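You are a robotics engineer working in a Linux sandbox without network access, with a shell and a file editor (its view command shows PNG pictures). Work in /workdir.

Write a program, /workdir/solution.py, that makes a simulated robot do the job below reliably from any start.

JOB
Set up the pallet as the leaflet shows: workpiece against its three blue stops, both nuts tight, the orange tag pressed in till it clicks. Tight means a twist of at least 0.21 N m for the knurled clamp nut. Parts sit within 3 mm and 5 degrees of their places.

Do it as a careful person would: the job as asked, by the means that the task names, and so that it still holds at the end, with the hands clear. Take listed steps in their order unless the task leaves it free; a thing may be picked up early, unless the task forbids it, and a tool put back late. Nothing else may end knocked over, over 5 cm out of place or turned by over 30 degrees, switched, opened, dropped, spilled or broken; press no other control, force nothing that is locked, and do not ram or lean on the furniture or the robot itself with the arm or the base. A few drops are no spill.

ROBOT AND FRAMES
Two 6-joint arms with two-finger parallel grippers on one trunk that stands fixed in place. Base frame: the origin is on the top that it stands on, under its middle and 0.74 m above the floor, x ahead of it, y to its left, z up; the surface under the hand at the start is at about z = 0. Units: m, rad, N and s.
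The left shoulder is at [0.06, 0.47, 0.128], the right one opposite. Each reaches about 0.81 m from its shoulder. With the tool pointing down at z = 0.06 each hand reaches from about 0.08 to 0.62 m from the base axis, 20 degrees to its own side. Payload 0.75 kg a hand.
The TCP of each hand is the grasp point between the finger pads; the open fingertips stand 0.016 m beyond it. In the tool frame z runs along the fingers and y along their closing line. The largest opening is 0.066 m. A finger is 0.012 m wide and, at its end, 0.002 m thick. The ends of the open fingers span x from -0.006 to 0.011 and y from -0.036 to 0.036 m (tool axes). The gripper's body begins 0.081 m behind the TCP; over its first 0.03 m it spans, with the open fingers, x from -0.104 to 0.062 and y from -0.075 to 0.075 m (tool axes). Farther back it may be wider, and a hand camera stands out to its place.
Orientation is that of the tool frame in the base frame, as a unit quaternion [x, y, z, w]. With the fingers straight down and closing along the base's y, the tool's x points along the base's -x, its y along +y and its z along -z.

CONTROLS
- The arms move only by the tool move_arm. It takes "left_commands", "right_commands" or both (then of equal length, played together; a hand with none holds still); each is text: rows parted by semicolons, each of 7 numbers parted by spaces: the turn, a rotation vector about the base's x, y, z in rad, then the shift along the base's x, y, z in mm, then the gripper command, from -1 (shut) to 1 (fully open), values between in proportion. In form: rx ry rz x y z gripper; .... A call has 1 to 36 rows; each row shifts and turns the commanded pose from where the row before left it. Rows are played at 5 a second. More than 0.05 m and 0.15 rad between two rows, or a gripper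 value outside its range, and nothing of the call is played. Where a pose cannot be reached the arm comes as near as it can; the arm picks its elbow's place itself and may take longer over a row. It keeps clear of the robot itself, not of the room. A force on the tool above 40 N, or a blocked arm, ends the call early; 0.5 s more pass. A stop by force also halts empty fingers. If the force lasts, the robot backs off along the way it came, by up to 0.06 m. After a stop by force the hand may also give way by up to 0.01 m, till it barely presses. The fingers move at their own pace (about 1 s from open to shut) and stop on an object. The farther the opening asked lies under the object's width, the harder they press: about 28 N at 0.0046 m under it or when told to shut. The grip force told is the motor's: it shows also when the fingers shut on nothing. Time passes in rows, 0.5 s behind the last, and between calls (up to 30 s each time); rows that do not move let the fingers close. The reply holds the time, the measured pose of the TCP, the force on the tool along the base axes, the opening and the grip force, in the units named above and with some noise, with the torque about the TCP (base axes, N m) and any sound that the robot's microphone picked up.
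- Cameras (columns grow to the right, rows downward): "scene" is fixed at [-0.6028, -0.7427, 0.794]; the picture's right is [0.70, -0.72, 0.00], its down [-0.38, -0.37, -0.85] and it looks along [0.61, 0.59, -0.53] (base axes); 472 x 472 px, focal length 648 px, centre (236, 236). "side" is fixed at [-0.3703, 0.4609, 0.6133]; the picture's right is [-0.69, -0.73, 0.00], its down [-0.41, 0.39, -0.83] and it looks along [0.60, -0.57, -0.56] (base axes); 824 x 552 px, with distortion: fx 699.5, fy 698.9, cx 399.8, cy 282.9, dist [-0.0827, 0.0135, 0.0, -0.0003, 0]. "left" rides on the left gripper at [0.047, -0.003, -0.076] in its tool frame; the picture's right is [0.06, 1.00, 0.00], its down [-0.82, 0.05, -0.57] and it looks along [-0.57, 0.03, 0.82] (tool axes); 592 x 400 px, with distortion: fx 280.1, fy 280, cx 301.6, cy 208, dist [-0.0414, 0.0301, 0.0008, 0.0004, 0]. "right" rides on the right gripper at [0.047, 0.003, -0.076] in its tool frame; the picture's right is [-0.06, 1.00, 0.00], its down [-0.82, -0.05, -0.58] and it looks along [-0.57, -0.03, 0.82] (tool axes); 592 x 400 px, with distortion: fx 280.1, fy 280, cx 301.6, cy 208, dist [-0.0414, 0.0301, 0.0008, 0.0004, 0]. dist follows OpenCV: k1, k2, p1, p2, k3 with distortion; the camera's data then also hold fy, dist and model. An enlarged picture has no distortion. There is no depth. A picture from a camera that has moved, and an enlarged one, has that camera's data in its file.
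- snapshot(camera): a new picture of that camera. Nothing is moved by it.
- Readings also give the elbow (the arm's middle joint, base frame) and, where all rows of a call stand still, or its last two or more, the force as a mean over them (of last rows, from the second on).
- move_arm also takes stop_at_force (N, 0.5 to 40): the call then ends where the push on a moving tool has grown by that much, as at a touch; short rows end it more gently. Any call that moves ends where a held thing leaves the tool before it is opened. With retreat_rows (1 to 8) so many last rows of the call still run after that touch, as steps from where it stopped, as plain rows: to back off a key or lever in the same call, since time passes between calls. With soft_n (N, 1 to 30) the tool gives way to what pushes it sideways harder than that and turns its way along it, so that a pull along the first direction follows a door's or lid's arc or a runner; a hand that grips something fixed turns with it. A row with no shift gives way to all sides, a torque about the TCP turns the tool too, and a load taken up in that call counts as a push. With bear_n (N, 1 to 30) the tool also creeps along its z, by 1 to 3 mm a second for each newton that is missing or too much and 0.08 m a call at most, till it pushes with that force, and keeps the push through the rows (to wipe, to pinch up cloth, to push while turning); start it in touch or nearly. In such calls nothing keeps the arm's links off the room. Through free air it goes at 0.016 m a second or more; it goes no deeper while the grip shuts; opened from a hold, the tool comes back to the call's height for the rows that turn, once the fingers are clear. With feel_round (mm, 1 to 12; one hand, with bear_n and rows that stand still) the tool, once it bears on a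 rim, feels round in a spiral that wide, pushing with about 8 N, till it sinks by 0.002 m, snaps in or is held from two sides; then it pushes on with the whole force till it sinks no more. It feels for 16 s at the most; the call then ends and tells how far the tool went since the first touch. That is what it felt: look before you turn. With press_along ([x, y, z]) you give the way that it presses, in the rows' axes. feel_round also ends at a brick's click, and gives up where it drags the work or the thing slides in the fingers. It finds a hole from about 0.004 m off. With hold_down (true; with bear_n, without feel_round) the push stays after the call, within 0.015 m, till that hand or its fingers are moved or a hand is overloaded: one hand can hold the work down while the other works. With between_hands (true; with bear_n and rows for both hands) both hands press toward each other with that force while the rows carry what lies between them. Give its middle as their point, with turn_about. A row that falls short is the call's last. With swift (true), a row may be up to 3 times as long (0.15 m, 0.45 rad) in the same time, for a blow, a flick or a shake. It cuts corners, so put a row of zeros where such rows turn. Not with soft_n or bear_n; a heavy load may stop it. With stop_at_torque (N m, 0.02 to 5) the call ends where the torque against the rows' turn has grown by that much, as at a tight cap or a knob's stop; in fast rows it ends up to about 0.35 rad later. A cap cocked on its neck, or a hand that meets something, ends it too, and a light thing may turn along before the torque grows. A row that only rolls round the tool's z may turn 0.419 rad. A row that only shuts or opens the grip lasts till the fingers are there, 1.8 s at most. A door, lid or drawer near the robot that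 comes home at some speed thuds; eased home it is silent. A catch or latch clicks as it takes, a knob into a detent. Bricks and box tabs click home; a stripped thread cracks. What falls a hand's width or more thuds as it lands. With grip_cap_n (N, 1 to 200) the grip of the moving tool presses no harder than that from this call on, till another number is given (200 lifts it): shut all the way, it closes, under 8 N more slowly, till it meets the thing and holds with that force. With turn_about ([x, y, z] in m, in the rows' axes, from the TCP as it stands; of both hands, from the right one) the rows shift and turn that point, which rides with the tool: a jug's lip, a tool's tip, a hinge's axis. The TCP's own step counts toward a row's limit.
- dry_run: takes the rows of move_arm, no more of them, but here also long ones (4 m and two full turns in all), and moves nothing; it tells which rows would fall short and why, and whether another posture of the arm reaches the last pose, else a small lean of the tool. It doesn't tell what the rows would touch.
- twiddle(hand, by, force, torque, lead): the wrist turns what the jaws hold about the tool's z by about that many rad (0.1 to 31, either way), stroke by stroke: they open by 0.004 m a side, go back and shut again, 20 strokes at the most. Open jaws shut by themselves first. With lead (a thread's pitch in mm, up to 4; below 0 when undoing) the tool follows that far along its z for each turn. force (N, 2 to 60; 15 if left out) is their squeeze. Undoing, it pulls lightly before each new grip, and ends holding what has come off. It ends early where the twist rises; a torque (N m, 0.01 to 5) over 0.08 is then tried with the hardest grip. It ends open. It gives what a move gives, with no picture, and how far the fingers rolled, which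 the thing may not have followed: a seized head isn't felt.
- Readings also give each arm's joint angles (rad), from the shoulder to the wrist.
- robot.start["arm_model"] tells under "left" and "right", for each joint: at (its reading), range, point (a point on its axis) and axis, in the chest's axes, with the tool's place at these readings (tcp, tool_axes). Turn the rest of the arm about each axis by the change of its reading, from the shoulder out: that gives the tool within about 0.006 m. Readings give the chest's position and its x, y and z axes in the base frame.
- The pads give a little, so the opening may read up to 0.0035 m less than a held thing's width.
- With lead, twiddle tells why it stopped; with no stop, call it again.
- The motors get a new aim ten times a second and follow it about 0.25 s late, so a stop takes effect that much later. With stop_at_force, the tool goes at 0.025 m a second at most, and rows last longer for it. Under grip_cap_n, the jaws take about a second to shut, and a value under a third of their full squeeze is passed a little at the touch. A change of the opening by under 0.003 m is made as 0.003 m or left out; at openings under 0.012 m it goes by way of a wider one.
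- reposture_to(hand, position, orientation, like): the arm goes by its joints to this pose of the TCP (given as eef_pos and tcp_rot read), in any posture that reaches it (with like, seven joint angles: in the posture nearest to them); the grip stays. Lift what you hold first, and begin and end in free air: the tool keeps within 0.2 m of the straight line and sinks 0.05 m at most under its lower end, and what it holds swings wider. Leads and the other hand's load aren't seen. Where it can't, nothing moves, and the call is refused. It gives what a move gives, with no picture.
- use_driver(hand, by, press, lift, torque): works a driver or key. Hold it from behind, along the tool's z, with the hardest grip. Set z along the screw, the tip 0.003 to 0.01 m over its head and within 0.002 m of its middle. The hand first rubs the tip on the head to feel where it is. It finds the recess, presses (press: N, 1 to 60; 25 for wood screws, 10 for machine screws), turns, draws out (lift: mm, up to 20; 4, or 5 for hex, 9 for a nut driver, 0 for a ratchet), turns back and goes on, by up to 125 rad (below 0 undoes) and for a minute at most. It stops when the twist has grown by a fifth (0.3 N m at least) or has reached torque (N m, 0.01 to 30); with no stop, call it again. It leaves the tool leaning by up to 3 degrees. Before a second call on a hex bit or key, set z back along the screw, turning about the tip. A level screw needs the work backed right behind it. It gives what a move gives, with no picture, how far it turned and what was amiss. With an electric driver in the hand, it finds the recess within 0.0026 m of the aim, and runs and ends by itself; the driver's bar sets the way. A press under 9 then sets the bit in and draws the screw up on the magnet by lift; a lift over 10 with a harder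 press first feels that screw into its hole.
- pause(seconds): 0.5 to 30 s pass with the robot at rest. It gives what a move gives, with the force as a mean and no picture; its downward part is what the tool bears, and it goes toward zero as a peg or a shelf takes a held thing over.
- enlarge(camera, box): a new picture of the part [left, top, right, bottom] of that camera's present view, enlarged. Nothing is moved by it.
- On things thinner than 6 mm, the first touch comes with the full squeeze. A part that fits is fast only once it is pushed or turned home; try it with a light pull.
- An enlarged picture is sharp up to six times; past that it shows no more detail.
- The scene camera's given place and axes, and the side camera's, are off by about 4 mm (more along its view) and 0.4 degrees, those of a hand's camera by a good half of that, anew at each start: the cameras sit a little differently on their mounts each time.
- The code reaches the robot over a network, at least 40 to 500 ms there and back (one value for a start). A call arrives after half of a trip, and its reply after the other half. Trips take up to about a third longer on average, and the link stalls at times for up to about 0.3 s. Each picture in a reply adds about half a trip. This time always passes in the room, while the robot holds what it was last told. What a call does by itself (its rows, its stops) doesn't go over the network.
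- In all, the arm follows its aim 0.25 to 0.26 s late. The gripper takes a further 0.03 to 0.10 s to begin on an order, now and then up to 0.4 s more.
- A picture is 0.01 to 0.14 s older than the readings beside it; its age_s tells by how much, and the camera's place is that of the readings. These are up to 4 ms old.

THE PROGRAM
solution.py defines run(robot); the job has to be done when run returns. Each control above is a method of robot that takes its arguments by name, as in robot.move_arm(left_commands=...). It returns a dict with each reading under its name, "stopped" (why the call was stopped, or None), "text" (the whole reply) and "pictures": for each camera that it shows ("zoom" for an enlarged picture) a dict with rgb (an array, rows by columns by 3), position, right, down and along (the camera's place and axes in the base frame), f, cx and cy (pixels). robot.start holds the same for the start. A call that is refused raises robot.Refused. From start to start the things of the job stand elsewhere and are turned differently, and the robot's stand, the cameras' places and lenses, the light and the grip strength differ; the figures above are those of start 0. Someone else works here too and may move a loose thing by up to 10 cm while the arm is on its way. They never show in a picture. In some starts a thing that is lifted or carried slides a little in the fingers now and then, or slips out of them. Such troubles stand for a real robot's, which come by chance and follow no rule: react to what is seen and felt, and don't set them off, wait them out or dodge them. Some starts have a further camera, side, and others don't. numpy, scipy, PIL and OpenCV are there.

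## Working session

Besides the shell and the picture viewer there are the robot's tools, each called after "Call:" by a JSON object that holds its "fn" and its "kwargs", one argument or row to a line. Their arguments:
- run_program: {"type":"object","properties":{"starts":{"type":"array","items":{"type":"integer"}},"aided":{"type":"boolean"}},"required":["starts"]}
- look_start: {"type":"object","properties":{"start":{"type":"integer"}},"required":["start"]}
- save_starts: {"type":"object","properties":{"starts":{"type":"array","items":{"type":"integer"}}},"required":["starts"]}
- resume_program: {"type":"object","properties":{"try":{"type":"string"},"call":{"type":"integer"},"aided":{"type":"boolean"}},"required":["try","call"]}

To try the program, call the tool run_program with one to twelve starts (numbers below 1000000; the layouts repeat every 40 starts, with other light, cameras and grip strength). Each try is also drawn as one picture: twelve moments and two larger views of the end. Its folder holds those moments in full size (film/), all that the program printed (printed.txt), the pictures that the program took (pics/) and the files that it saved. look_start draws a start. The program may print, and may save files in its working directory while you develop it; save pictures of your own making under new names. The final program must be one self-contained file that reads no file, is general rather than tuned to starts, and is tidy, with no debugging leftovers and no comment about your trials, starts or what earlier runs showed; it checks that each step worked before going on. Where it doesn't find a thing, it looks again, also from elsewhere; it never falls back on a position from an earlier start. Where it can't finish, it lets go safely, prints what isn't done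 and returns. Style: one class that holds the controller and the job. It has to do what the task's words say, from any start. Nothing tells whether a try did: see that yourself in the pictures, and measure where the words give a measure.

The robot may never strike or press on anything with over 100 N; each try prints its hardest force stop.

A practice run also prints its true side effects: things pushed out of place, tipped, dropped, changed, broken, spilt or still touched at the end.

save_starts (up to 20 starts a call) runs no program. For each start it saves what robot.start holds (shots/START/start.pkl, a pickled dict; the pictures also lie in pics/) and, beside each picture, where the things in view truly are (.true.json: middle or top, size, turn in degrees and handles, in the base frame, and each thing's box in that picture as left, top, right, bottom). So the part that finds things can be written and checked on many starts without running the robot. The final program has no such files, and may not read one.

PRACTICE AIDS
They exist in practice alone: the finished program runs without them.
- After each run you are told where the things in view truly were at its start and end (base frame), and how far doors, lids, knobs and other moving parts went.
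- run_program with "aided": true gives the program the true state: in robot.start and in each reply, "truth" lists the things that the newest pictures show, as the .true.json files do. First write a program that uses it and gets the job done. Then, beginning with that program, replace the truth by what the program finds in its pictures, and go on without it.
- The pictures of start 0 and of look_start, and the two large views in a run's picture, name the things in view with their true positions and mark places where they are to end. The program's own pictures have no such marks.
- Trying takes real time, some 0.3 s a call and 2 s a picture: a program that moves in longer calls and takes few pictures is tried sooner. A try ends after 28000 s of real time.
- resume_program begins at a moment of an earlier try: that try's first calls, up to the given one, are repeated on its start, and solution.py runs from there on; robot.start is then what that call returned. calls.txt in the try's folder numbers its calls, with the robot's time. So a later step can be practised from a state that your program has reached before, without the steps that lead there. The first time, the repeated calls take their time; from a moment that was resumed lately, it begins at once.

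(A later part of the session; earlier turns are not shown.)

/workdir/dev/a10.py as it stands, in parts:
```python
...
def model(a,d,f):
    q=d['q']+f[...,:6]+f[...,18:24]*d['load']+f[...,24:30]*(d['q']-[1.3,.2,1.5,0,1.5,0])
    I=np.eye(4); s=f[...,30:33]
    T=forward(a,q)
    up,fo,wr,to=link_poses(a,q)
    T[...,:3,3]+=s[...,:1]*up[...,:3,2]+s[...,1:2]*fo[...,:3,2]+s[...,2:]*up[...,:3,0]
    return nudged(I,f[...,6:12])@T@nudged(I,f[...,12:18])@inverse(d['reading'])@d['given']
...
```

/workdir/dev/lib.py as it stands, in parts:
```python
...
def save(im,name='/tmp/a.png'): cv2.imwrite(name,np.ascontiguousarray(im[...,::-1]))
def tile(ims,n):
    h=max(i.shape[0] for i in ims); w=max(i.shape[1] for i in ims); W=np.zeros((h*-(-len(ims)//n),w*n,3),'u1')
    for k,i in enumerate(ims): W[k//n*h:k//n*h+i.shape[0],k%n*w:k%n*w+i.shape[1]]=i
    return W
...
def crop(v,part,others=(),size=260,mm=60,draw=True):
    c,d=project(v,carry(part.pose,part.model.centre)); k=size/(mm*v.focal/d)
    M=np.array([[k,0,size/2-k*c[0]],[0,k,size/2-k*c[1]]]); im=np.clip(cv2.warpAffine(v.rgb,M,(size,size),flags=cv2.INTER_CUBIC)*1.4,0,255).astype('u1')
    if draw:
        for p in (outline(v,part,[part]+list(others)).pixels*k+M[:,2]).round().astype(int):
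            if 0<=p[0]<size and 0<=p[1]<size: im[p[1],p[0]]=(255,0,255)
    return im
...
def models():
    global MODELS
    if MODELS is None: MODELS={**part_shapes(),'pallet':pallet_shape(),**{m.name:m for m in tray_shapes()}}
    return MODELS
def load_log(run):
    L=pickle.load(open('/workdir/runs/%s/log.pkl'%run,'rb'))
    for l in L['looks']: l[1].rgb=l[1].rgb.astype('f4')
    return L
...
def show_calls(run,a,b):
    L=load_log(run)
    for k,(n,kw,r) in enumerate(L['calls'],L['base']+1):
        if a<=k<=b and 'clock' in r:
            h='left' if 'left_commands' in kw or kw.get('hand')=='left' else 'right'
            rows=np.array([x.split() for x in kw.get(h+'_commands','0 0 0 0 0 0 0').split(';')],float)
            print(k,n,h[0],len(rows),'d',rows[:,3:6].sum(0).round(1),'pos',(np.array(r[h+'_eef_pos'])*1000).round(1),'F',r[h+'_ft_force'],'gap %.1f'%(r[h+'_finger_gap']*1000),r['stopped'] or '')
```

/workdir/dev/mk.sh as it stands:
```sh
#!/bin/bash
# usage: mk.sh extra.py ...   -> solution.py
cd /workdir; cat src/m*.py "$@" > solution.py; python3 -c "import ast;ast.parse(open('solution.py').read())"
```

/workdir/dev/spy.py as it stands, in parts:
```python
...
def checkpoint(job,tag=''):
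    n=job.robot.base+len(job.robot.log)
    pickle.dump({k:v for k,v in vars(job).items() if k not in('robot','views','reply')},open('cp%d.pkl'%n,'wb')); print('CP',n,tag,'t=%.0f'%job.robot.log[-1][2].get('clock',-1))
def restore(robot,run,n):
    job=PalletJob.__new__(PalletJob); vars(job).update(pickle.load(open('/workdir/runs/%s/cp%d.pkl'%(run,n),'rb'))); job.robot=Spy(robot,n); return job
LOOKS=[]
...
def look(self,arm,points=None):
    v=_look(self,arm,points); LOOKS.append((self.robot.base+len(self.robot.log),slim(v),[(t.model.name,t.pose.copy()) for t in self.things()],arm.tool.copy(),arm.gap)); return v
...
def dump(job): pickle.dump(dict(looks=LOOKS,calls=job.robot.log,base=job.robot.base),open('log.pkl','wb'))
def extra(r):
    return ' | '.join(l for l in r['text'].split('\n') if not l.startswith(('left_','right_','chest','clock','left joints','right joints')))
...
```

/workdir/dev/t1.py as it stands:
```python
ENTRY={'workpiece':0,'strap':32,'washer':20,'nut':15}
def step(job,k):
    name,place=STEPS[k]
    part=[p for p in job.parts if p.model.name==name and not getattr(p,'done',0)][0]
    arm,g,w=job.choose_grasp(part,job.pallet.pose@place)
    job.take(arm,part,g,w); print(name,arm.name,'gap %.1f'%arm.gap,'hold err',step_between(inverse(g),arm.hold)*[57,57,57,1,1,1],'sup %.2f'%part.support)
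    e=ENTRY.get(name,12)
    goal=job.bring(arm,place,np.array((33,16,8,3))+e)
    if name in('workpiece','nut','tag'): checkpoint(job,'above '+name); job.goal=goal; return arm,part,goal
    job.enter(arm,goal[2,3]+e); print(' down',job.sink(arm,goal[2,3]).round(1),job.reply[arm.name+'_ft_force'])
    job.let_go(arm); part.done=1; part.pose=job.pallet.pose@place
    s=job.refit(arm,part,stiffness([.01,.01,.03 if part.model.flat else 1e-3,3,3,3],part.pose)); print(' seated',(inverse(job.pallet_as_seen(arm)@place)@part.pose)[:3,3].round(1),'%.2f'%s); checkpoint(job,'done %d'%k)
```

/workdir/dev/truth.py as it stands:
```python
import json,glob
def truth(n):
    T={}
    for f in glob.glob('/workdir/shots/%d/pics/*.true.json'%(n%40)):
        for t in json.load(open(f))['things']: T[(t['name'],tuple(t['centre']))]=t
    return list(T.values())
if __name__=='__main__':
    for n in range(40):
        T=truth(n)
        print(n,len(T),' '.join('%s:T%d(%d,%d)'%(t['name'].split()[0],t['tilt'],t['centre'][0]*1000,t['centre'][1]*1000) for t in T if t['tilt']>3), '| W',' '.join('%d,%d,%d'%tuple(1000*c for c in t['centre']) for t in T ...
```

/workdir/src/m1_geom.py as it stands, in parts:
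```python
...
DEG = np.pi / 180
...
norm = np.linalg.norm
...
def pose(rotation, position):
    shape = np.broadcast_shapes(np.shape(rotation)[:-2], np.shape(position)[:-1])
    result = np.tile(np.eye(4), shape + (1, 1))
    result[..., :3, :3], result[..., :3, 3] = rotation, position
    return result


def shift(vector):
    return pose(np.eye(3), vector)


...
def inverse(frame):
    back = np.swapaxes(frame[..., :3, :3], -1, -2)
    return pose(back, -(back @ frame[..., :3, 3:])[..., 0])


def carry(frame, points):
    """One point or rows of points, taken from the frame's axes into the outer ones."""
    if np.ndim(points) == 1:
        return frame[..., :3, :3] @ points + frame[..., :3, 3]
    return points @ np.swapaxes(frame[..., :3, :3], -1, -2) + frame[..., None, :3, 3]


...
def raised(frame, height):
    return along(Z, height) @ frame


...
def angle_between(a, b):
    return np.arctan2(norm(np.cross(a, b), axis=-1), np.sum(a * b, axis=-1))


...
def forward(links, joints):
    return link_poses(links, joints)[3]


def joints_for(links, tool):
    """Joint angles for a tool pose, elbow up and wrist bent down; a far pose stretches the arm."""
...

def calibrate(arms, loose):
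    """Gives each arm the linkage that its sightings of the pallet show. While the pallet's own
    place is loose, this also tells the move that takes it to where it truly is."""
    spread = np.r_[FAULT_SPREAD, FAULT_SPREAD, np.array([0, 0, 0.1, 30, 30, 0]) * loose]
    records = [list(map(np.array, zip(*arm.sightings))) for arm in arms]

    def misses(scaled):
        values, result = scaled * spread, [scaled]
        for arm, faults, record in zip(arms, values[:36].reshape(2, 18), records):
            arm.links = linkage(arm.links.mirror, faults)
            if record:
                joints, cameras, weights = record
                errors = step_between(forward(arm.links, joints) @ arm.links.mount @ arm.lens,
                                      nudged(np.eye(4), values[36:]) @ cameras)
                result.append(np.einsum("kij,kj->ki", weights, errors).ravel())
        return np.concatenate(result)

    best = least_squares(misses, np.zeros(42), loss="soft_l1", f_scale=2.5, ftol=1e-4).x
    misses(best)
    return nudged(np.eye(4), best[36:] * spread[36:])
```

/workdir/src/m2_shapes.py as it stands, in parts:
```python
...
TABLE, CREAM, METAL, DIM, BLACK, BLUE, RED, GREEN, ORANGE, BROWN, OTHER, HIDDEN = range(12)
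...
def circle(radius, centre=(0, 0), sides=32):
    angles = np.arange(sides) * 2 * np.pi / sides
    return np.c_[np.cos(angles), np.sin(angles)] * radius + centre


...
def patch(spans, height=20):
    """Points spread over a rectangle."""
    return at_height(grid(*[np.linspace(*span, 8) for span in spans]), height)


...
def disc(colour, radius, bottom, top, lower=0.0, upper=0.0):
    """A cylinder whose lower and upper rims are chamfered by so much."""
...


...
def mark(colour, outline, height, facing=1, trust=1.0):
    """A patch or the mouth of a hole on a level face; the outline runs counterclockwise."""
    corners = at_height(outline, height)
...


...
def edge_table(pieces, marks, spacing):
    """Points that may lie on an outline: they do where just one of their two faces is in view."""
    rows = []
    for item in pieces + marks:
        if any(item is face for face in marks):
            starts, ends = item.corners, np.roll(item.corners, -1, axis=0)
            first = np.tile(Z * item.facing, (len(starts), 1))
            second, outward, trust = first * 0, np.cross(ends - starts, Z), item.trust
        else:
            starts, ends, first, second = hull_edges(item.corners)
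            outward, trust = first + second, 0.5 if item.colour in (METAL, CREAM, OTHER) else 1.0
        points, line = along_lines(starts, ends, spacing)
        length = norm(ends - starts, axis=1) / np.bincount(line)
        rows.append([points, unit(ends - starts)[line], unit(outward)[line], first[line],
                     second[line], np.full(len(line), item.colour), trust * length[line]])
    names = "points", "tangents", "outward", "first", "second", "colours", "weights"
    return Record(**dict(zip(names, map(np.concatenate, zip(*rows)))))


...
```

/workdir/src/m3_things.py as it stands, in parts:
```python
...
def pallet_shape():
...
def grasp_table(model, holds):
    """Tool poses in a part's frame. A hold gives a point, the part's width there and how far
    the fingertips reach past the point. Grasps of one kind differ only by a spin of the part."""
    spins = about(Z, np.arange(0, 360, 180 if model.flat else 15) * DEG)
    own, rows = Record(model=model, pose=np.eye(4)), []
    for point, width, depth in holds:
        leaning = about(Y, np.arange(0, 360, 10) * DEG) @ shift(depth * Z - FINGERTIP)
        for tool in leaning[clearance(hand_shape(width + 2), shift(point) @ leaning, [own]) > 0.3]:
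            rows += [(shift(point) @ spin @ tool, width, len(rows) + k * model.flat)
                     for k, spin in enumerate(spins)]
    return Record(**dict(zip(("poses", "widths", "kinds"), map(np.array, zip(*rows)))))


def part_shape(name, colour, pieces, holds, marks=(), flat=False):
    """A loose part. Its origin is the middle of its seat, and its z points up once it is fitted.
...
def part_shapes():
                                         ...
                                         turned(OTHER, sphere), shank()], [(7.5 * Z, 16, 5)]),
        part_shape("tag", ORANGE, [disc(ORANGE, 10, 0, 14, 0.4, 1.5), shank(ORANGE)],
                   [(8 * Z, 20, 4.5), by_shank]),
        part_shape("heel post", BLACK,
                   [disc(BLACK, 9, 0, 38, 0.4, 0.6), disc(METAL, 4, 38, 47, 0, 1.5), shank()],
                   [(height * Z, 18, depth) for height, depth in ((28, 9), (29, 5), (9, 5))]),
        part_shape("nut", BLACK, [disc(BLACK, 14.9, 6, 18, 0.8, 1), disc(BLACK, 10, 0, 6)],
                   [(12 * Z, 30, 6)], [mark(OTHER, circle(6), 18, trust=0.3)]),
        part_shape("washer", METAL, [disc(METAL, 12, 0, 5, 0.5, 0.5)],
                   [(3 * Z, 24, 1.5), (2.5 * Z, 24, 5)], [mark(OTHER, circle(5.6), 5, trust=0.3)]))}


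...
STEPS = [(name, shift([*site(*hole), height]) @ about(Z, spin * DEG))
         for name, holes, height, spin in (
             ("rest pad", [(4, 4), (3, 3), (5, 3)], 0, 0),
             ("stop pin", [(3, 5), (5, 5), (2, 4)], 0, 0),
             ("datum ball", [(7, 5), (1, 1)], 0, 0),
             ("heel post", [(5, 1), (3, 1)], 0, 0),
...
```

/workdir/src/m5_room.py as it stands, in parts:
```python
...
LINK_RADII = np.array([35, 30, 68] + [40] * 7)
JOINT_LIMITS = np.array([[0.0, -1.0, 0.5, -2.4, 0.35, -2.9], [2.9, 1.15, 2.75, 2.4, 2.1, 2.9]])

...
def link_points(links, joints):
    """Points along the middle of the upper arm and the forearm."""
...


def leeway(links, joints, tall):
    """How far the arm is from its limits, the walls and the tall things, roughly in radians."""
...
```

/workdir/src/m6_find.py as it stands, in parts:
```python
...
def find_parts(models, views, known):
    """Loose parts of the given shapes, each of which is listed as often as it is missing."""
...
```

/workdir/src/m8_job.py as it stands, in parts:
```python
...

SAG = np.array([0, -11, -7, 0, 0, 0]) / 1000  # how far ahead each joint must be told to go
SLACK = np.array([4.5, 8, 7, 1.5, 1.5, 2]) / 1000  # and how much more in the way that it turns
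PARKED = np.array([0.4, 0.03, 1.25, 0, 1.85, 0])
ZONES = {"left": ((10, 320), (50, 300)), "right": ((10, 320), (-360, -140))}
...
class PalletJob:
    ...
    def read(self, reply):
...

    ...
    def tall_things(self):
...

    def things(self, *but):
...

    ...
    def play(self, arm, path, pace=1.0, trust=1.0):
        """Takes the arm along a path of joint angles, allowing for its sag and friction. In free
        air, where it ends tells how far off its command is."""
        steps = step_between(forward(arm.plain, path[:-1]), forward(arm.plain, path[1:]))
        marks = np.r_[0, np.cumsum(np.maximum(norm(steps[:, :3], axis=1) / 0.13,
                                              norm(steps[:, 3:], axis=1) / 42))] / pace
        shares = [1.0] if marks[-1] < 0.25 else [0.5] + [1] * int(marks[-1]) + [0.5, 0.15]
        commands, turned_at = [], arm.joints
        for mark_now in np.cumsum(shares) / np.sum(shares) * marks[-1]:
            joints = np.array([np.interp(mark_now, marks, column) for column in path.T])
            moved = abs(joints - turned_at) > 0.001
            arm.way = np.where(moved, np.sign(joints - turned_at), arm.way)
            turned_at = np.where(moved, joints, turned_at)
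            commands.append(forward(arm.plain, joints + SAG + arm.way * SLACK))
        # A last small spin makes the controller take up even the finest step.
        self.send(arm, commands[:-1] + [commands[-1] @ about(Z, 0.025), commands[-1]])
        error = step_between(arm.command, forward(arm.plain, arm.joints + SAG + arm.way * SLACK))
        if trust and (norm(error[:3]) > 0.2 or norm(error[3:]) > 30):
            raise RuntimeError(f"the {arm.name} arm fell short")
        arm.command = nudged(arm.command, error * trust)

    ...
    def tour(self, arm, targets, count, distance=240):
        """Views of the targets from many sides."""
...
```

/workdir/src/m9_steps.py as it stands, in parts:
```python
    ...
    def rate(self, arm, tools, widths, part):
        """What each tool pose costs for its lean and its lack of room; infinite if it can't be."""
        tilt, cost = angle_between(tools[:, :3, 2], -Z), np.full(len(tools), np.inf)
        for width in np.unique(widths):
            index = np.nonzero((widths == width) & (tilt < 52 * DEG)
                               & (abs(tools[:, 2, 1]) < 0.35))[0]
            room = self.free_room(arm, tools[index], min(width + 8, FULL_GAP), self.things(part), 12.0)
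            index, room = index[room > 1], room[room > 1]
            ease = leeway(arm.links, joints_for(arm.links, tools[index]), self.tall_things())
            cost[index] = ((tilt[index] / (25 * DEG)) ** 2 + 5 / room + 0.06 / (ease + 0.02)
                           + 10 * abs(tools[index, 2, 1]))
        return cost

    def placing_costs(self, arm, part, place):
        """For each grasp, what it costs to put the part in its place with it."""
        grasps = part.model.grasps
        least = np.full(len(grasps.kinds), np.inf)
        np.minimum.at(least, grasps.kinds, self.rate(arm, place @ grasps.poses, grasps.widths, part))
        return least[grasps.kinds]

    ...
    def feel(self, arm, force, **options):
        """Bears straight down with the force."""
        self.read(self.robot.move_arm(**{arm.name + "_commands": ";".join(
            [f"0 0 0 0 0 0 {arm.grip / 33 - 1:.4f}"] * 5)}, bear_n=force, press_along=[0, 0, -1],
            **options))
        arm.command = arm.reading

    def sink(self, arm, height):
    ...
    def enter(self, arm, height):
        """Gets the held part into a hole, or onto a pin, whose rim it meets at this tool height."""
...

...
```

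Call:
{"fn": "resume_program", "kwargs": {
  "try": "018_start15",
  "call": 313
}}

```text
start 15: the program crashed; ended at 482 s after 43 calls; force stops 0; side effects: none; picture: runs/019_start15/film.png
truly, at the start (base frame, m): grid pallet middle [0.145, -0.04, 0.047], turned -90.0 degrees; rest pad middle [0.106, 0.221, 0.022], turned -90.0 degrees; rest pad middle [0.106, 0.175, 0.022], turned -90.0 degrees; rest pad middle [0.106, 0.129, 0.022], turned -90.0 degrees; stop pin middle [0.278, 0.171, 0.022], turned -34.0 degrees; stop pin middle [0.198, 0.175, 0.031], turned -90.0 degrees; stop pin middle [0.198, 0.129, 0.031], turned -90.0 degrees; heel post middle [0.244, 0.221, 0.038], turned -90.0 degrees; heel post middle [0.244, 0.175, 0.038], turned -90.0 degrees; datum ball middle [0.16, 0.254, 0.022], turned -75.0 degrees; datum ball middle [0.152, 0.175, 0.031], turned -90.0 degrees; aluminium workpiece middle [0.206, -0.318, 0.025], turned -102.0 degrees; strap clamp middle [0.115, -0.252, 0.019], turned -96.0 degrees; thick washer middle [0.05, -0.213, 0.023], turned -96.0 degrees; strap clamp middle [0.111, -0.292, 0.019], turned -96.0 degrees; thick washer middle [0.039, -0.316, 0.023], turned -96.0 degrees
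truly, at the end (base frame, m): grid pallet middle [0.145, -0.04, 0.047], turned -90.0 degrees; rest pad middle [0.145, -0.07, 0.026], turned 140.0 degrees; rest pad middle [0.145, -0.01, 0.026], turned 20.0 degrees; rest pad middle [0.175, -0.04, 0.026], turned 125.0 degrees; stop pin middle [0.206, -0.07, 0.035], turned -33.0 degrees; stop pin middle [0.206, -0.01, 0.035], turned 68.0 degrees; stop pin middle [0.175, 0.02, 0.035], turned 33.0 degrees; heel post middle [0.085, -0.07, 0.042], turned 142.0 degrees; heel post middle [0.085, -0.01, 0.042], turned -7.0 degrees; datum ball middle [0.085, 0.05, 0.035], turned -100.0 degrees; datum ball middle [0.262, -0.048, 0.008], turned 95.0 degrees; aluminium workpiece middle [0.169, -0.037, 0.051], turned -90.0 degrees; strap clamp middle [0.114, -0.07, 0.069], turned -90.0 degrees; thick washer middle [0.05, -0.213, 0.023], turned -96.0 degrees; strap clamp middle [0.153, -0.233, 0.019], turned -86.0 degrees; thick washer middle [0.039, -0.316, 0.023], turned -96.0 degrees
a t436 [ 7.6 21.8 40. ] [0.8, 2.6, 1.2] [-0.21, 0.21, -0.19] gap 57.6 
1.535997866406916
down t438 [ 5.2 23.  38.4] [0.8, 5.6, 2.6] [-0.3, 0.28, -0.23] gap 57.6 
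pressed t440 [ 2.3 24.3 36.4] [-3.4, -8.5, 2.4] [-0.18, -0.01, -0.15] gap 57.6 
[[ 1.   -0.01 -0.   -2.33]
 [ 0.01  1.   -0.    1.51]
 [ 0.    0.    1.    0.08]]
down t441 [ 2.5 24.2 36.4] [-1.0, 1.6, 6.7] [-0.08, -0.07, 0.0] gap 57.6 
open t443 [ 2.8 24.  36.4] [0.1, 0.4, 0.2] [0.0, 0.01, 0.01] gap 66.0 
up t445 [ 6.6 22.  74.5] [0.4, -0.3, -0.8] [-0.03, 0.02, -0.02] gap 66.0 
[[ 1.   -0.   -0.01 -1.21]
 [ 0.    1.    0.    1.17]
 [ 0.01 -0.    1.    0.02]]
CP 324 workpiece t=-1
strap right gap 21.8 hold err [ 0.06  0.04  0.33 -0.87 -1.45 -0.81] sup 0.97
 off [ 0.7  0.2 33.8]
 short 0.0 [-0.2, 0.0, -0.4]
 down 0.8 [1.9, 1.6, 4.1]
 seated [-0.5 -0.3  0.4] 1.00
CP 347 done 11 t=-1
strap right gap 21.3 hold err [-0.09  0.02  1.13  0.91 -1.16 -1.08] sup 0.93
Traceback (most recent call last):
  File "solution.py", line 1374, in run
    for k in range(11,16): step(job,k)
                           ~~~~^^^^^^^
  File "solution.py", line 1357, in step
    goal=job.bring(arm,place,np.array((33,16,8,3))+e)
  File "solution.py", line 1284, in bring
    self.travel(arm, raised(self.pallet.pose @ place @ inverse(arm.hold), heights[0]))
    ~~~~~~~~~~~^^^^^^^^^^^^^^^^^^^^^^^^^^^^^^^^^^^^^^^^^^^^^^^^^^^^^^^^^^^^^^^^^^^^^^^
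  File "solution.py", line 1081, in travel
    self.play(arm, path)
    ~~~~~~~~~^^^^^^^^^^^
  File "solution.py", line 1044, in play
    self.send(arm, commands[:-1] + [commands[-1] @ about(Z, 0.025), commands[-1]])
    ~~~~~~~~~^^^^^^^^^^^^^^^^^^^^^^^^^^^^^^^^^^^^^^^^^^^^^^^^^^^^^^^^^^^^^^^^^^^^^
  File "solution.py", line 1027, in send
    raise RuntimeError(f"the {arm.name} arm stopped: {self.reply['stopped']}")
RuntimeError: the right arm stopped: stopped in row 5 (right hand): the held thing left the tool; the commanded pose is now the measured one
```

```bash
cd /workdir; cat > dev/t2.py <<'E'
def st(job,arm,tag): print(tag,'t%.0f'%job.reply['clock'],carry(inverse(job.pallet.pose),arm.tool[:3,3]).round(1),job.reply[arm.name+'_ft_force'],job.reply[arm.name+'_ft_torque'],'gap %.1f'%arm.gap,extra(job.reply))
def run(robot):
    job=restore(robot,'019_start15',347); job.read(job.robot.pause(seconds=.5)); arm=job.arms[1]; arm.command=forward(arm.plain,arm.joints+SAG)
    try:
        part=[p for p in job.parts if p.model.name=='strap' and not getattr(p,'done',0)][0]
        V=job.tour(arm,patch(((110,190),(-270,-200))),4); job.parts=[p for p in job.parts if p is not part]
        job.parts+=find_parts([part.model],V,job.things()); print(job.parts[-1].model.name,job.parts[-1].pose[:3,3])
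        for k in range(12,16): step(job,k)
    finally: dump(job)
E
dev/mk.sh dev/spy.py dev/t1.py dev/t2.py; tail -1 runs/019_start15/calls.txt
```

```text
356 482.3 s move_arm
```

Call:
{"fn": "resume_program", "kwargs": {
  "try": "019_start15",
  "call": 356
}}

```text
start 15: the program crashed; ended at 500 s after 9 calls; force stops 0; side effects: none; picture: runs/020_start15/film.png
truly, at the start (base frame, m): grid pallet middle [0.145, -0.04, 0.047], turned -90.0 degrees; rest pad middle [0.106, 0.221, 0.022], turned -90.0 degrees; rest pad middle [0.106, 0.175, 0.022], turned -90.0 degrees; rest pad middle [0.106, 0.129, 0.022], turned -90.0 degrees; stop pin middle [0.278, 0.171, 0.022], turned -34.0 degrees; stop pin middle [0.198, 0.175, 0.031], turned -90.0 degrees; stop pin middle [0.198, 0.129, 0.031], turned -90.0 degrees; heel post middle [0.244, 0.221, 0.038], turned -90.0 degrees; heel post middle [0.244, 0.175, 0.038], turned -90.0 degrees; datum ball middle [0.16, 0.254, 0.022], turned -75.0 degrees; datum ball middle [0.152, 0.175, 0.031], turned -90.0 degrees; aluminium workpiece middle [0.206, -0.318, 0.025], turned -102.0 degrees; strap clamp middle [0.115, -0.252, 0.019], turned -96.0 degrees; thick washer middle [0.05, -0.213, 0.023], turned -96.0 degrees; strap clamp middle [0.111, -0.292, 0.019], turned -96.0 degrees; thick washer middle [0.039, -0.316, 0.023], turned -96.0 degrees
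truly, at the end (base frame, m): grid pallet middle [0.145, -0.04, 0.047], turned -90.0 degrees; rest pad middle [0.145, -0.07, 0.026], turned 140.0 degrees; rest pad middle [0.145, -0.01, 0.026], turned 20.0 degrees; stop pin middle [0.206, -0.07, 0.035], turned -33.0 degrees; stop pin middle [0.206, -0.01, 0.035], turned 68.0 degrees; stop pin middle [0.175, 0.02, 0.035], turned 33.0 degrees; heel post middle [0.085, -0.07, 0.042], turned 142.0 degrees; heel post middle [0.085, -0.01, 0.042], turned -7.0 degrees; datum ball middle [0.085, 0.05, 0.035], turned -100.0 degrees; datum ball middle [0.262, -0.048, 0.008], turned 95.0 degrees; aluminium workpiece middle [0.169, -0.037, 0.051], turned -90.0 degrees; strap clamp middle [0.114, -0.071, 0.069], turned -90.0 degrees; thick washer middle [0.05, -0.213, 0.023], turned -96.0 degrees; strap clamp middle [0.114, -0.01, 0.069], turned -90.0 degrees; thick washer middle [0.039, -0.316, 0.023], turned -96.0 degrees; knurled clamp nut middle [0.17, -0.203, 0.022], turned 50.0 degrees
washer [  42.79 -315.91   22.05]
Traceback (most recent call last):
  File "solution.py", line 1369, in run
    for k in range(12,16): step(job,k)
                           ~~~~^^^^^^^
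  File "solution.py", line 1353, in step
    part=[p for p in job.parts if p.model.name==name and not getattr(p,'done',0)][0]
         ~~~~~~~~~~~~~~~~~~~~~~~~~~~~~~~~~~~~~~~~~~~~~~~~~~~~~~~~~~~~~~~~~~~~~~~~^^^
IndexError: list index out of range
```

```bash
cd /workdir; tail -1 runs/020_start15/calls.txt; cat > dev/t2.py <<'E'
def st(job,arm,tag): print(tag,'t%.0f'%job.reply['clock'],carry(inverse(job.pallet.pose),arm.tool[:3,3]).round(1),job.reply[arm.name+'_ft_force'],job.reply[arm.name+'_ft_torque'],'gap %.1f'%arm.gap,extra(job.reply))
def run(robot):
    job=restore(robot,'019_start15',347); job.robot.base=365; job.read(job.robot.pause(seconds=.5)); arm=job.arms[1]; arm.command=forward(arm.plain,arm.joints+SAG)
    try:
        part=[p for p in job.parts if p.model.name=='strap' and not getattr(p,'done',0)][0]; part.done=1; part.pose=job.pallet.pose@STEPS[12][1]
        for k in range(13,16): r=step(job,k)
        arm,part,goal=r; job.enter(arm,goal[2,3]+15); st(job,arm,'entered'); job.look(arm,carry(part.pose,part.model.points)); checkpoint(job,'nut on')
    finally: dump(job)
E
dev/mk.sh dev/spy.py dev/t1.py dev/t2.py
```

```text
365 500.1 s snapshot
```

Call:
{"fn": "resume_program", "kwargs": {
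  "try": "020_start15",
  "call": 365
}}

```text
start 15: the program crashed; ended at 556 s after 31 calls; force stops 0; side effects: none; picture: runs/021_start15/film.png
truly, at the start (base frame, m): grid pallet middle [0.145, -0.04, 0.047], turned -90.0 degrees; rest pad middle [0.106, 0.221, 0.022], turned -90.0 degrees; rest pad middle [0.106, 0.175, 0.022], turned -90.0 degrees; rest pad middle [0.106, 0.129, 0.022], turned -90.0 degrees; stop pin middle [0.278, 0.171, 0.022], turned -34.0 degrees; stop pin middle [0.198, 0.175, 0.031], turned -90.0 degrees; stop pin middle [0.198, 0.129, 0.031], turned -90.0 degrees; heel post middle [0.244, 0.221, 0.038], turned -90.0 degrees; heel post middle [0.244, 0.175, 0.038], turned -90.0 degrees; datum ball middle [0.16, 0.254, 0.022], turned -75.0 degrees; datum ball middle [0.152, 0.175, 0.031], turned -90.0 degrees; aluminium workpiece middle [0.206, -0.318, 0.025], turned -102.0 degrees; strap clamp middle [0.115, -0.252, 0.019], turned -96.0 degrees; thick washer middle [0.05, -0.213, 0.023], turned -96.0 degrees; strap clamp middle [0.111, -0.292, 0.019], turned -96.0 degrees; thick washer middle [0.039, -0.316, 0.023], turned -96.0 degrees
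truly, at the end (base frame, m): grid pallet middle [0.145, -0.04, 0.047], turned -90.0 degrees; rest pad middle [0.145, -0.07, 0.026], turned 140.0 degrees; rest pad middle [0.145, -0.01, 0.026], turned 20.0 degrees; stop pin middle [0.205, -0.07, 0.035], turned -33.0 degrees; stop pin middle [0.205, -0.01, 0.035], turned 68.0 degrees; stop pin middle [0.175, 0.02, 0.035], turned 34.0 degrees; heel post middle [0.085, -0.07, 0.042], turned 142.0 degrees; heel post middle [0.085, -0.01, 0.042], turned -7.0 degrees; datum ball middle [0.085, 0.05, 0.035], turned -100.0 degrees; datum ball middle [0.262, -0.048, 0.008], turned 95.0 degrees; aluminium workpiece middle [0.169, -0.038, 0.051], turned -90.0 degrees; strap clamp middle [0.114, -0.071, 0.069], turned -90.0 degrees; thick washer middle [0.099, -0.078, 0.077], turned 15.0 degrees; strap clamp middle [0.114, -0.01, 0.069], turned -90.0 degrees; thick washer middle [0.039, -0.317, 0.023], turned -96.0 degrees; knurled clamp nut middle [0.17, -0.203, 0.022], turned 50.0 degrees
washer right gap 23.1 hold err [-0.14  0.32  0.3  -3.77 -1.4   0.45] sup 0.56
 off [-0.6 -1.4 26.6]
 short 7.6 [-0.3, -1.6, 15.2]
 felt -0.8 the right tool went since the first touch: [-0.0038, -0.0064, -0.0021]
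 down 10.8 [-3.5, -0.9, 18.0]
 seated [ 0.  -0.6 -2.2] 0.17
CP 390 done 13 t=-1
Traceback (most recent call last):
  File "solution.py", line 1367, in run
    for k in range(13,16): r=step(job,k)
                             ~~~~^^^^^^^
  File "solution.py", line 1355, in step
    job.take(arm,part,g,w); print(name,arm.name,'gap %.1f'%arm.gap,'hold err',step_between(inverse(g),arm.hold)*[57,57,57,1,1,1],'sup %.2f'%part.support)
    ~~~~~~~~^^^^^^^^^^^^^^
  File "solution.py", line 1253, in take
    raise RuntimeError(f"the {part.model.name} is not in the grip")
RuntimeError: the washer is not in the grip
```

```bash
cd /workdir; cat >> dev/lib.py <<'E'
def show_fit(run,calls,name,n=4,size=330,mm=60,out='/tmp/a.png',ret=False):
    """crops round the named part, drawn as believed at the next look (carried along with the tool if held)"""
    L=load_log(run)['looks']; ims=[]
    for k,l in enumerate(L):
        if l[0] in calls:
            def near(l): return min(range(len(l[2])),key=lambda i:norm(l[2][i][1][:3,3]-l[3][:3,3])+1e6*(l[2][i][0]!=name))
            i=near(l); p=l[2][i][1]
            if k+1<len(L) and len(L[k+1][2])==len(l[2]):
                p=L[k+1][2][i][1]
                if abs(L[k+1][4]-l[4])<1 and norm(inverse(l[3])@l[2][i][1]-inverse(L[k+1][3])@p)<8: p=l[3]@inverse(L[k+1][3])@p
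                elif abs(L[k+1][4]-l[4])>1: p=l[2][i][1]
            im=crop(l[1],Record(model=models()[name],pose=p),size=size,mm=mm); cv2.putText(im,str(l[0]),(5,20),0,.6,(255,255,0),2); ims.append(im)
    if ret: return ims
    save(tile(ims,n),out)
E
rm -f /tmp/a.png; python3 - <<'E'
exec(open('/workdir/dev/lib.py').read())
print([(l[0],int(l[1].focal)) for l in load_log('021_start15')['looks']])
show_fit('021_start15',[368,370,371,372,373,374,375,376,377,378,392,393,394,395],'washer',mm=50)
show_calls('021_start15',391,396)
E
```

```text
[(368, 826), (370, 705), (374, 609), (376, 629), (377, 280), (379, 280), (381, 280), (383, 280), (389, 813), (390, 280), (392, 840), (394, 706)]
391 move_arm r 18 d [ -65.2 -229.5  -59.8] pos [  50.  -314.    81.8] F [0.8, 1.2, -0.5] gap 39.2 
393 move_arm r 5 d [ -9.4   1.9 -22.2] pos [  40.2 -312.2   61.1] F [0.3, 0.8, 0.7] gap 39.2 
395 move_arm r 4 d [ -1.2  -3.4 -17.7] pos [  39.7 -314.9   44.7] F [-1.2, 0.7, 0.6] gap 39.2 
396 move_arm r 1 d [0. 0. 0.] pos [  38.9 -315.    43.9] F [-0.2, 0.2, 1.1] gap 0.0 
```

View /tmp/a.png

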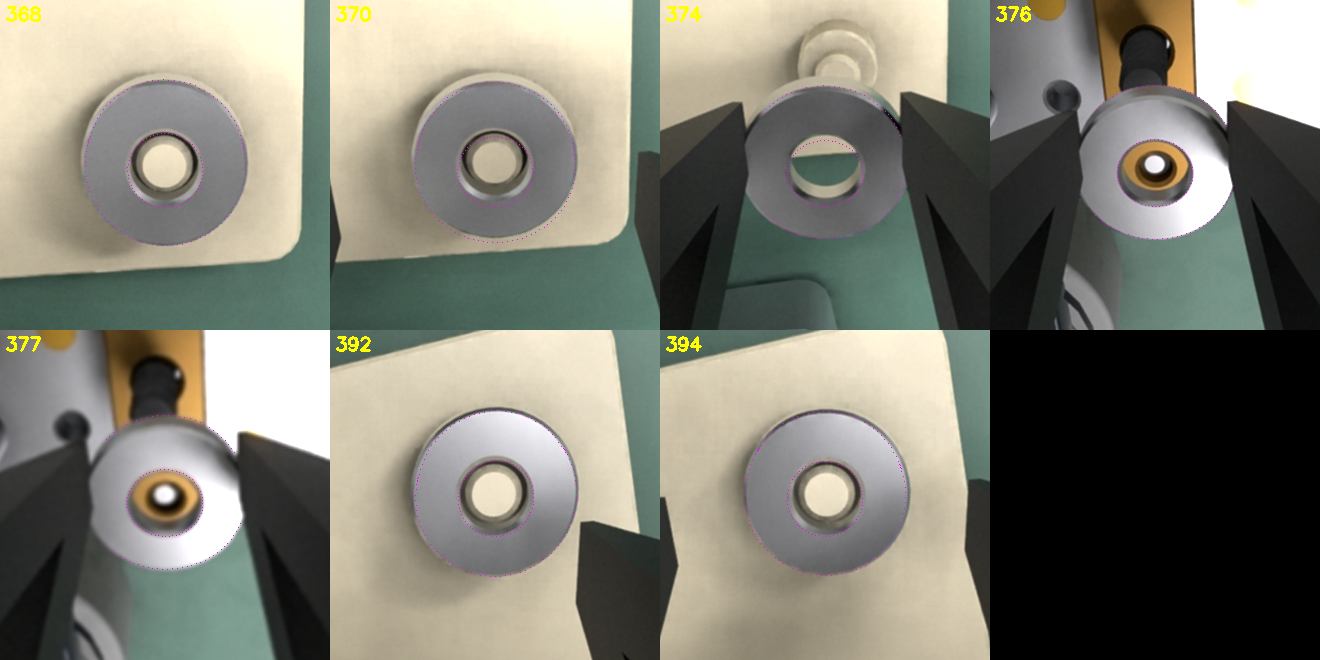

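```bash
cd /workdir
python3 - <<'E'
p='/workdir/src/m2_shapes.py'; s=open(p).read()
s=s.replace('''            outward, trust = first + second, 0.5 if item.colour in (METAL, CREAM, OTHER) else 1.0''','''            outward, trust = first + second, {METAL: 0.4, CREAM: 0.5, OTHER: 0.1}.get(item.colour, 1)''')
open(p,'w').write(s)

p='/workdir/src/m3_things.py'; s=open(p).read()
s=s.replace('''        part_shape("washer", METAL, [disc(METAL, 12, 0, 5, 0.5, 0.5)],
                   [(3 * Z, 24, 1.5), (2.5 * Z, 24, 5)], [mark(OTHER, circle(5.6), 5, trust=0.3)]))}''','''        part_shape("washer", METAL, [disc(METAL, 11.9, 4.5, 5, 0, 0.4), disc(OTHER, 12, 0, 4.5, 0.5)],
                   [(3 * Z, 24, 1.5), (2.5 * Z, 24, 6)], [mark(OTHER, circle(5.6), 5, trust=0.3)]))}''')
s=s.replace('''            rows += [(shift(point) @ spin @ tool, width, len(rows) + k * model.flat)
                     for k, spin in enumerate(spins)]
    return Record(**dict(zip(("poses", "widths", "kinds"), map(np.array, zip(*rows)))))''','''            rows += [(shift(point) @ spin @ tool, width, 6 / depth, len(rows) + k * model.flat)
                     for k, spin in enumerate(spins)]
    return Record(**dict(zip(("poses", "widths", "costs", "kinds"), map(np.array, zip(*rows)))))''')
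open(p,'w').write(s)

p='/workdir/src/m5_room.py'; s=open(p).read()
s=s.replace('[[0.0, -1.0, 0.5, -2.4','[[0.0, -1.0, 0.68, -2.4')
open(p,'w').write(s)

p='/workdir/src/m1_geom.py'; s=open(p).read()
s=s.replace('''def calibrate(''','''def aim_for(links, joints, way=0):
    """The pose to command so that the soft joints, turning that way, come to rest as wanted."""
    upper, fore, hand = np.sin(np.cumsum(joints[[1, 2, 4]] + [0.2, -0.2, 0]) + [0, 0.0, 0])
    sag = np.array([0, 12 * upper + 11 * fore + hand, 9 * fore + 3 * hand, 0, 3 * hand, 0])
    friction = np.array([5, 4, 3.5, 1.4, 1.8, 5]) + 0.35 * abs(sag)
    return forward(links, joints + (way * friction - sag) / 1000)


def calibrate(''').replace(' + [0, 0.0, 0])',')')
open(p,'w').write(s)

p='/workdir/src/m8_job.py'; s=open(p).read()
s=s.replace('''SAG = np.array([0, -11, -7, 0, 0, 0]) / 1000  # how far ahead each joint must be told to go
SLACK = np.array([4.5, 8, 7, 1.5, 1.5, 2]) / 1000  # and how much more in the way that it turns
''','')
s=s.replace('''                arm.command = arm.reading
                raise''','''                arm.command = aim_for(arm.plain, arm.joints)
                raise''')
s=s.replace('forward(arm.plain, joints + SAG + arm.way * SLACK)','aim_for(arm.plain, joints, arm.way)').replace('forward(arm.plain, arm.joints + SAG + arm.way * SLACK)','aim_for(arm.plain, arm.joints, arm.way)')
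s=s.replace('abs(joints - turned_at) > 0.001','abs(joints - turned_at) > 0.0012')
open(p,'w').write(s)
p='/workdir/src/m9_steps.py'; s=open(p).read()
s=s.replace('arm.command = arm.reading','arm.command = aim_for(arm.plain, arm.joints)')
s=s.replace('''            ease = leeway(arm.links, joints_for(arm.links, tools[index]), self.tall_things())
            cost[index] = ((tilt[index] / (25 * DEG)) ** 2 + 5 / room + 0.06 / (ease + 0.02)
                           + 10 * abs(tools[index, 2, 1]))''','''            ease = np.min([leeway(arm.links, joints_for(arm.links, raised(tools[index], height)),
                                  self.tall_things()) for height in (0, 45)], axis=0)
            cost[index] = np.where(ease < 0, np.inf, 0.06 / (abs(ease) + 0.02) + 5 / room + (
                tilt[index] / (25 * DEG)) ** 2 + 10 * abs(tools[index, 2, 1]))''')
s=s.replace('''        return least[grasps.kinds]''','''        return least[grasps.kinds] + grasps.costs''')
open(p,'w').write(s)
E
sed -i 's/^def restore(robot,run,n):/def restore(robot,run,n,base=None):/; s/job.robot=Spy(robot,n); return job/job.robot=Spy(robot,base or n); fresh(job); return job/' dev/spy.py; cat >> dev/spy.py <<'E'
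def fresh(job):
    job.models=part_shapes(); job.pallet.model=job.pallet_model=pallet_shape()
    for p in job.parts: p.model=job.models[p.model.name]
E
cat > /tmp/e.py <<'E'
exec(open('/workdir/dev/lib.py').read()); exec(open('/workdir/dev/spy.py').read())
job=restore(Record(start=0,Refused=0),'018_start0',220)
part=[p for p in job.parts if p.model.name=='datum ball' and not getattr(p,'done',0)][0]; print(part.pose)
g=part.model.grasps; place=job.pallet.pose@STEPS[7][1]; print(place[:3,3])
for arm in job.arms:
    t=time.time(); a=job.rate(arm,part.pose@g.poses,g.widths,part); b=job.placing_costs(arm,part,place); lean=np.round(angle_between(g.poses[:,:3,2],-Z)/DEG)
    print(arm.name,time.time()-t,[(int(l),round(a[lean==l].min(),1),round(b[lean==l].min(),1)) for l in range(0,60,10)])
tools=place@g.poses[lean==0]; arm=job.arms[0]; J=joints_for(arm.links,tools); print(J[0],leeway(arm.links,J,[]).max(),leeway(arm.links,J,job.body).max(),leeway(arm.links,J,[job.leaflet]).max(),link_points(arm.links,J[0]))
E
python3 /tmp/e.py
```

```text
[[  1.     0.04  -0.   150.01]
 [ -0.04   1.     0.   222.65]
 [  0.    -0.     1.    19.44]
 [  0.     0.     0.     1.  ]]
[  97.56 -109.42   24.  ]
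left 0.17415332794189453 [(0, np.float64(inf), np.float64(inf)), (10, np.float64(inf), np.float64(4.2)), (20, np.float64(inf), np.float64(5.3)), (30, np.float64(inf), np.float64(6.5)), (40, np.float64(inf), np.float64(inf)), (50, np.float64(inf), np.float64(inf))]
right 0.1531364917755127 [(0, np.float64(inf), np.float64(3.3)), (10, np.float64(inf), np.float64(4.1)), (20, np.float64(inf), np.float64(5.2)), (30, np.float64(inf), np.float64(6.4)), (40, np.float64(inf), np.float64(7.6)), (50, np.float64(inf), np.float64(8.6))]
[1.5  0.96 0.62 0.04 1.54 1.48] -0.025689282080157416 -0.025689282080157416 -0.025689282080157416 [[  67.89  346.68  213.65]
 [  76.93  212.14  282.33]
 [  78.67  189.5   249.4 ]
 [  82.84  129.92  248.27]
 [  85.62   90.03  247.28]
 [  88.41   50.14  246.28]
 [  91.2    10.25  245.29]
 [  93.98  -29.64  244.29]
 [  96.77  -69.53  243.3 ]
 [  99.56 -109.42  242.3 ]]
```

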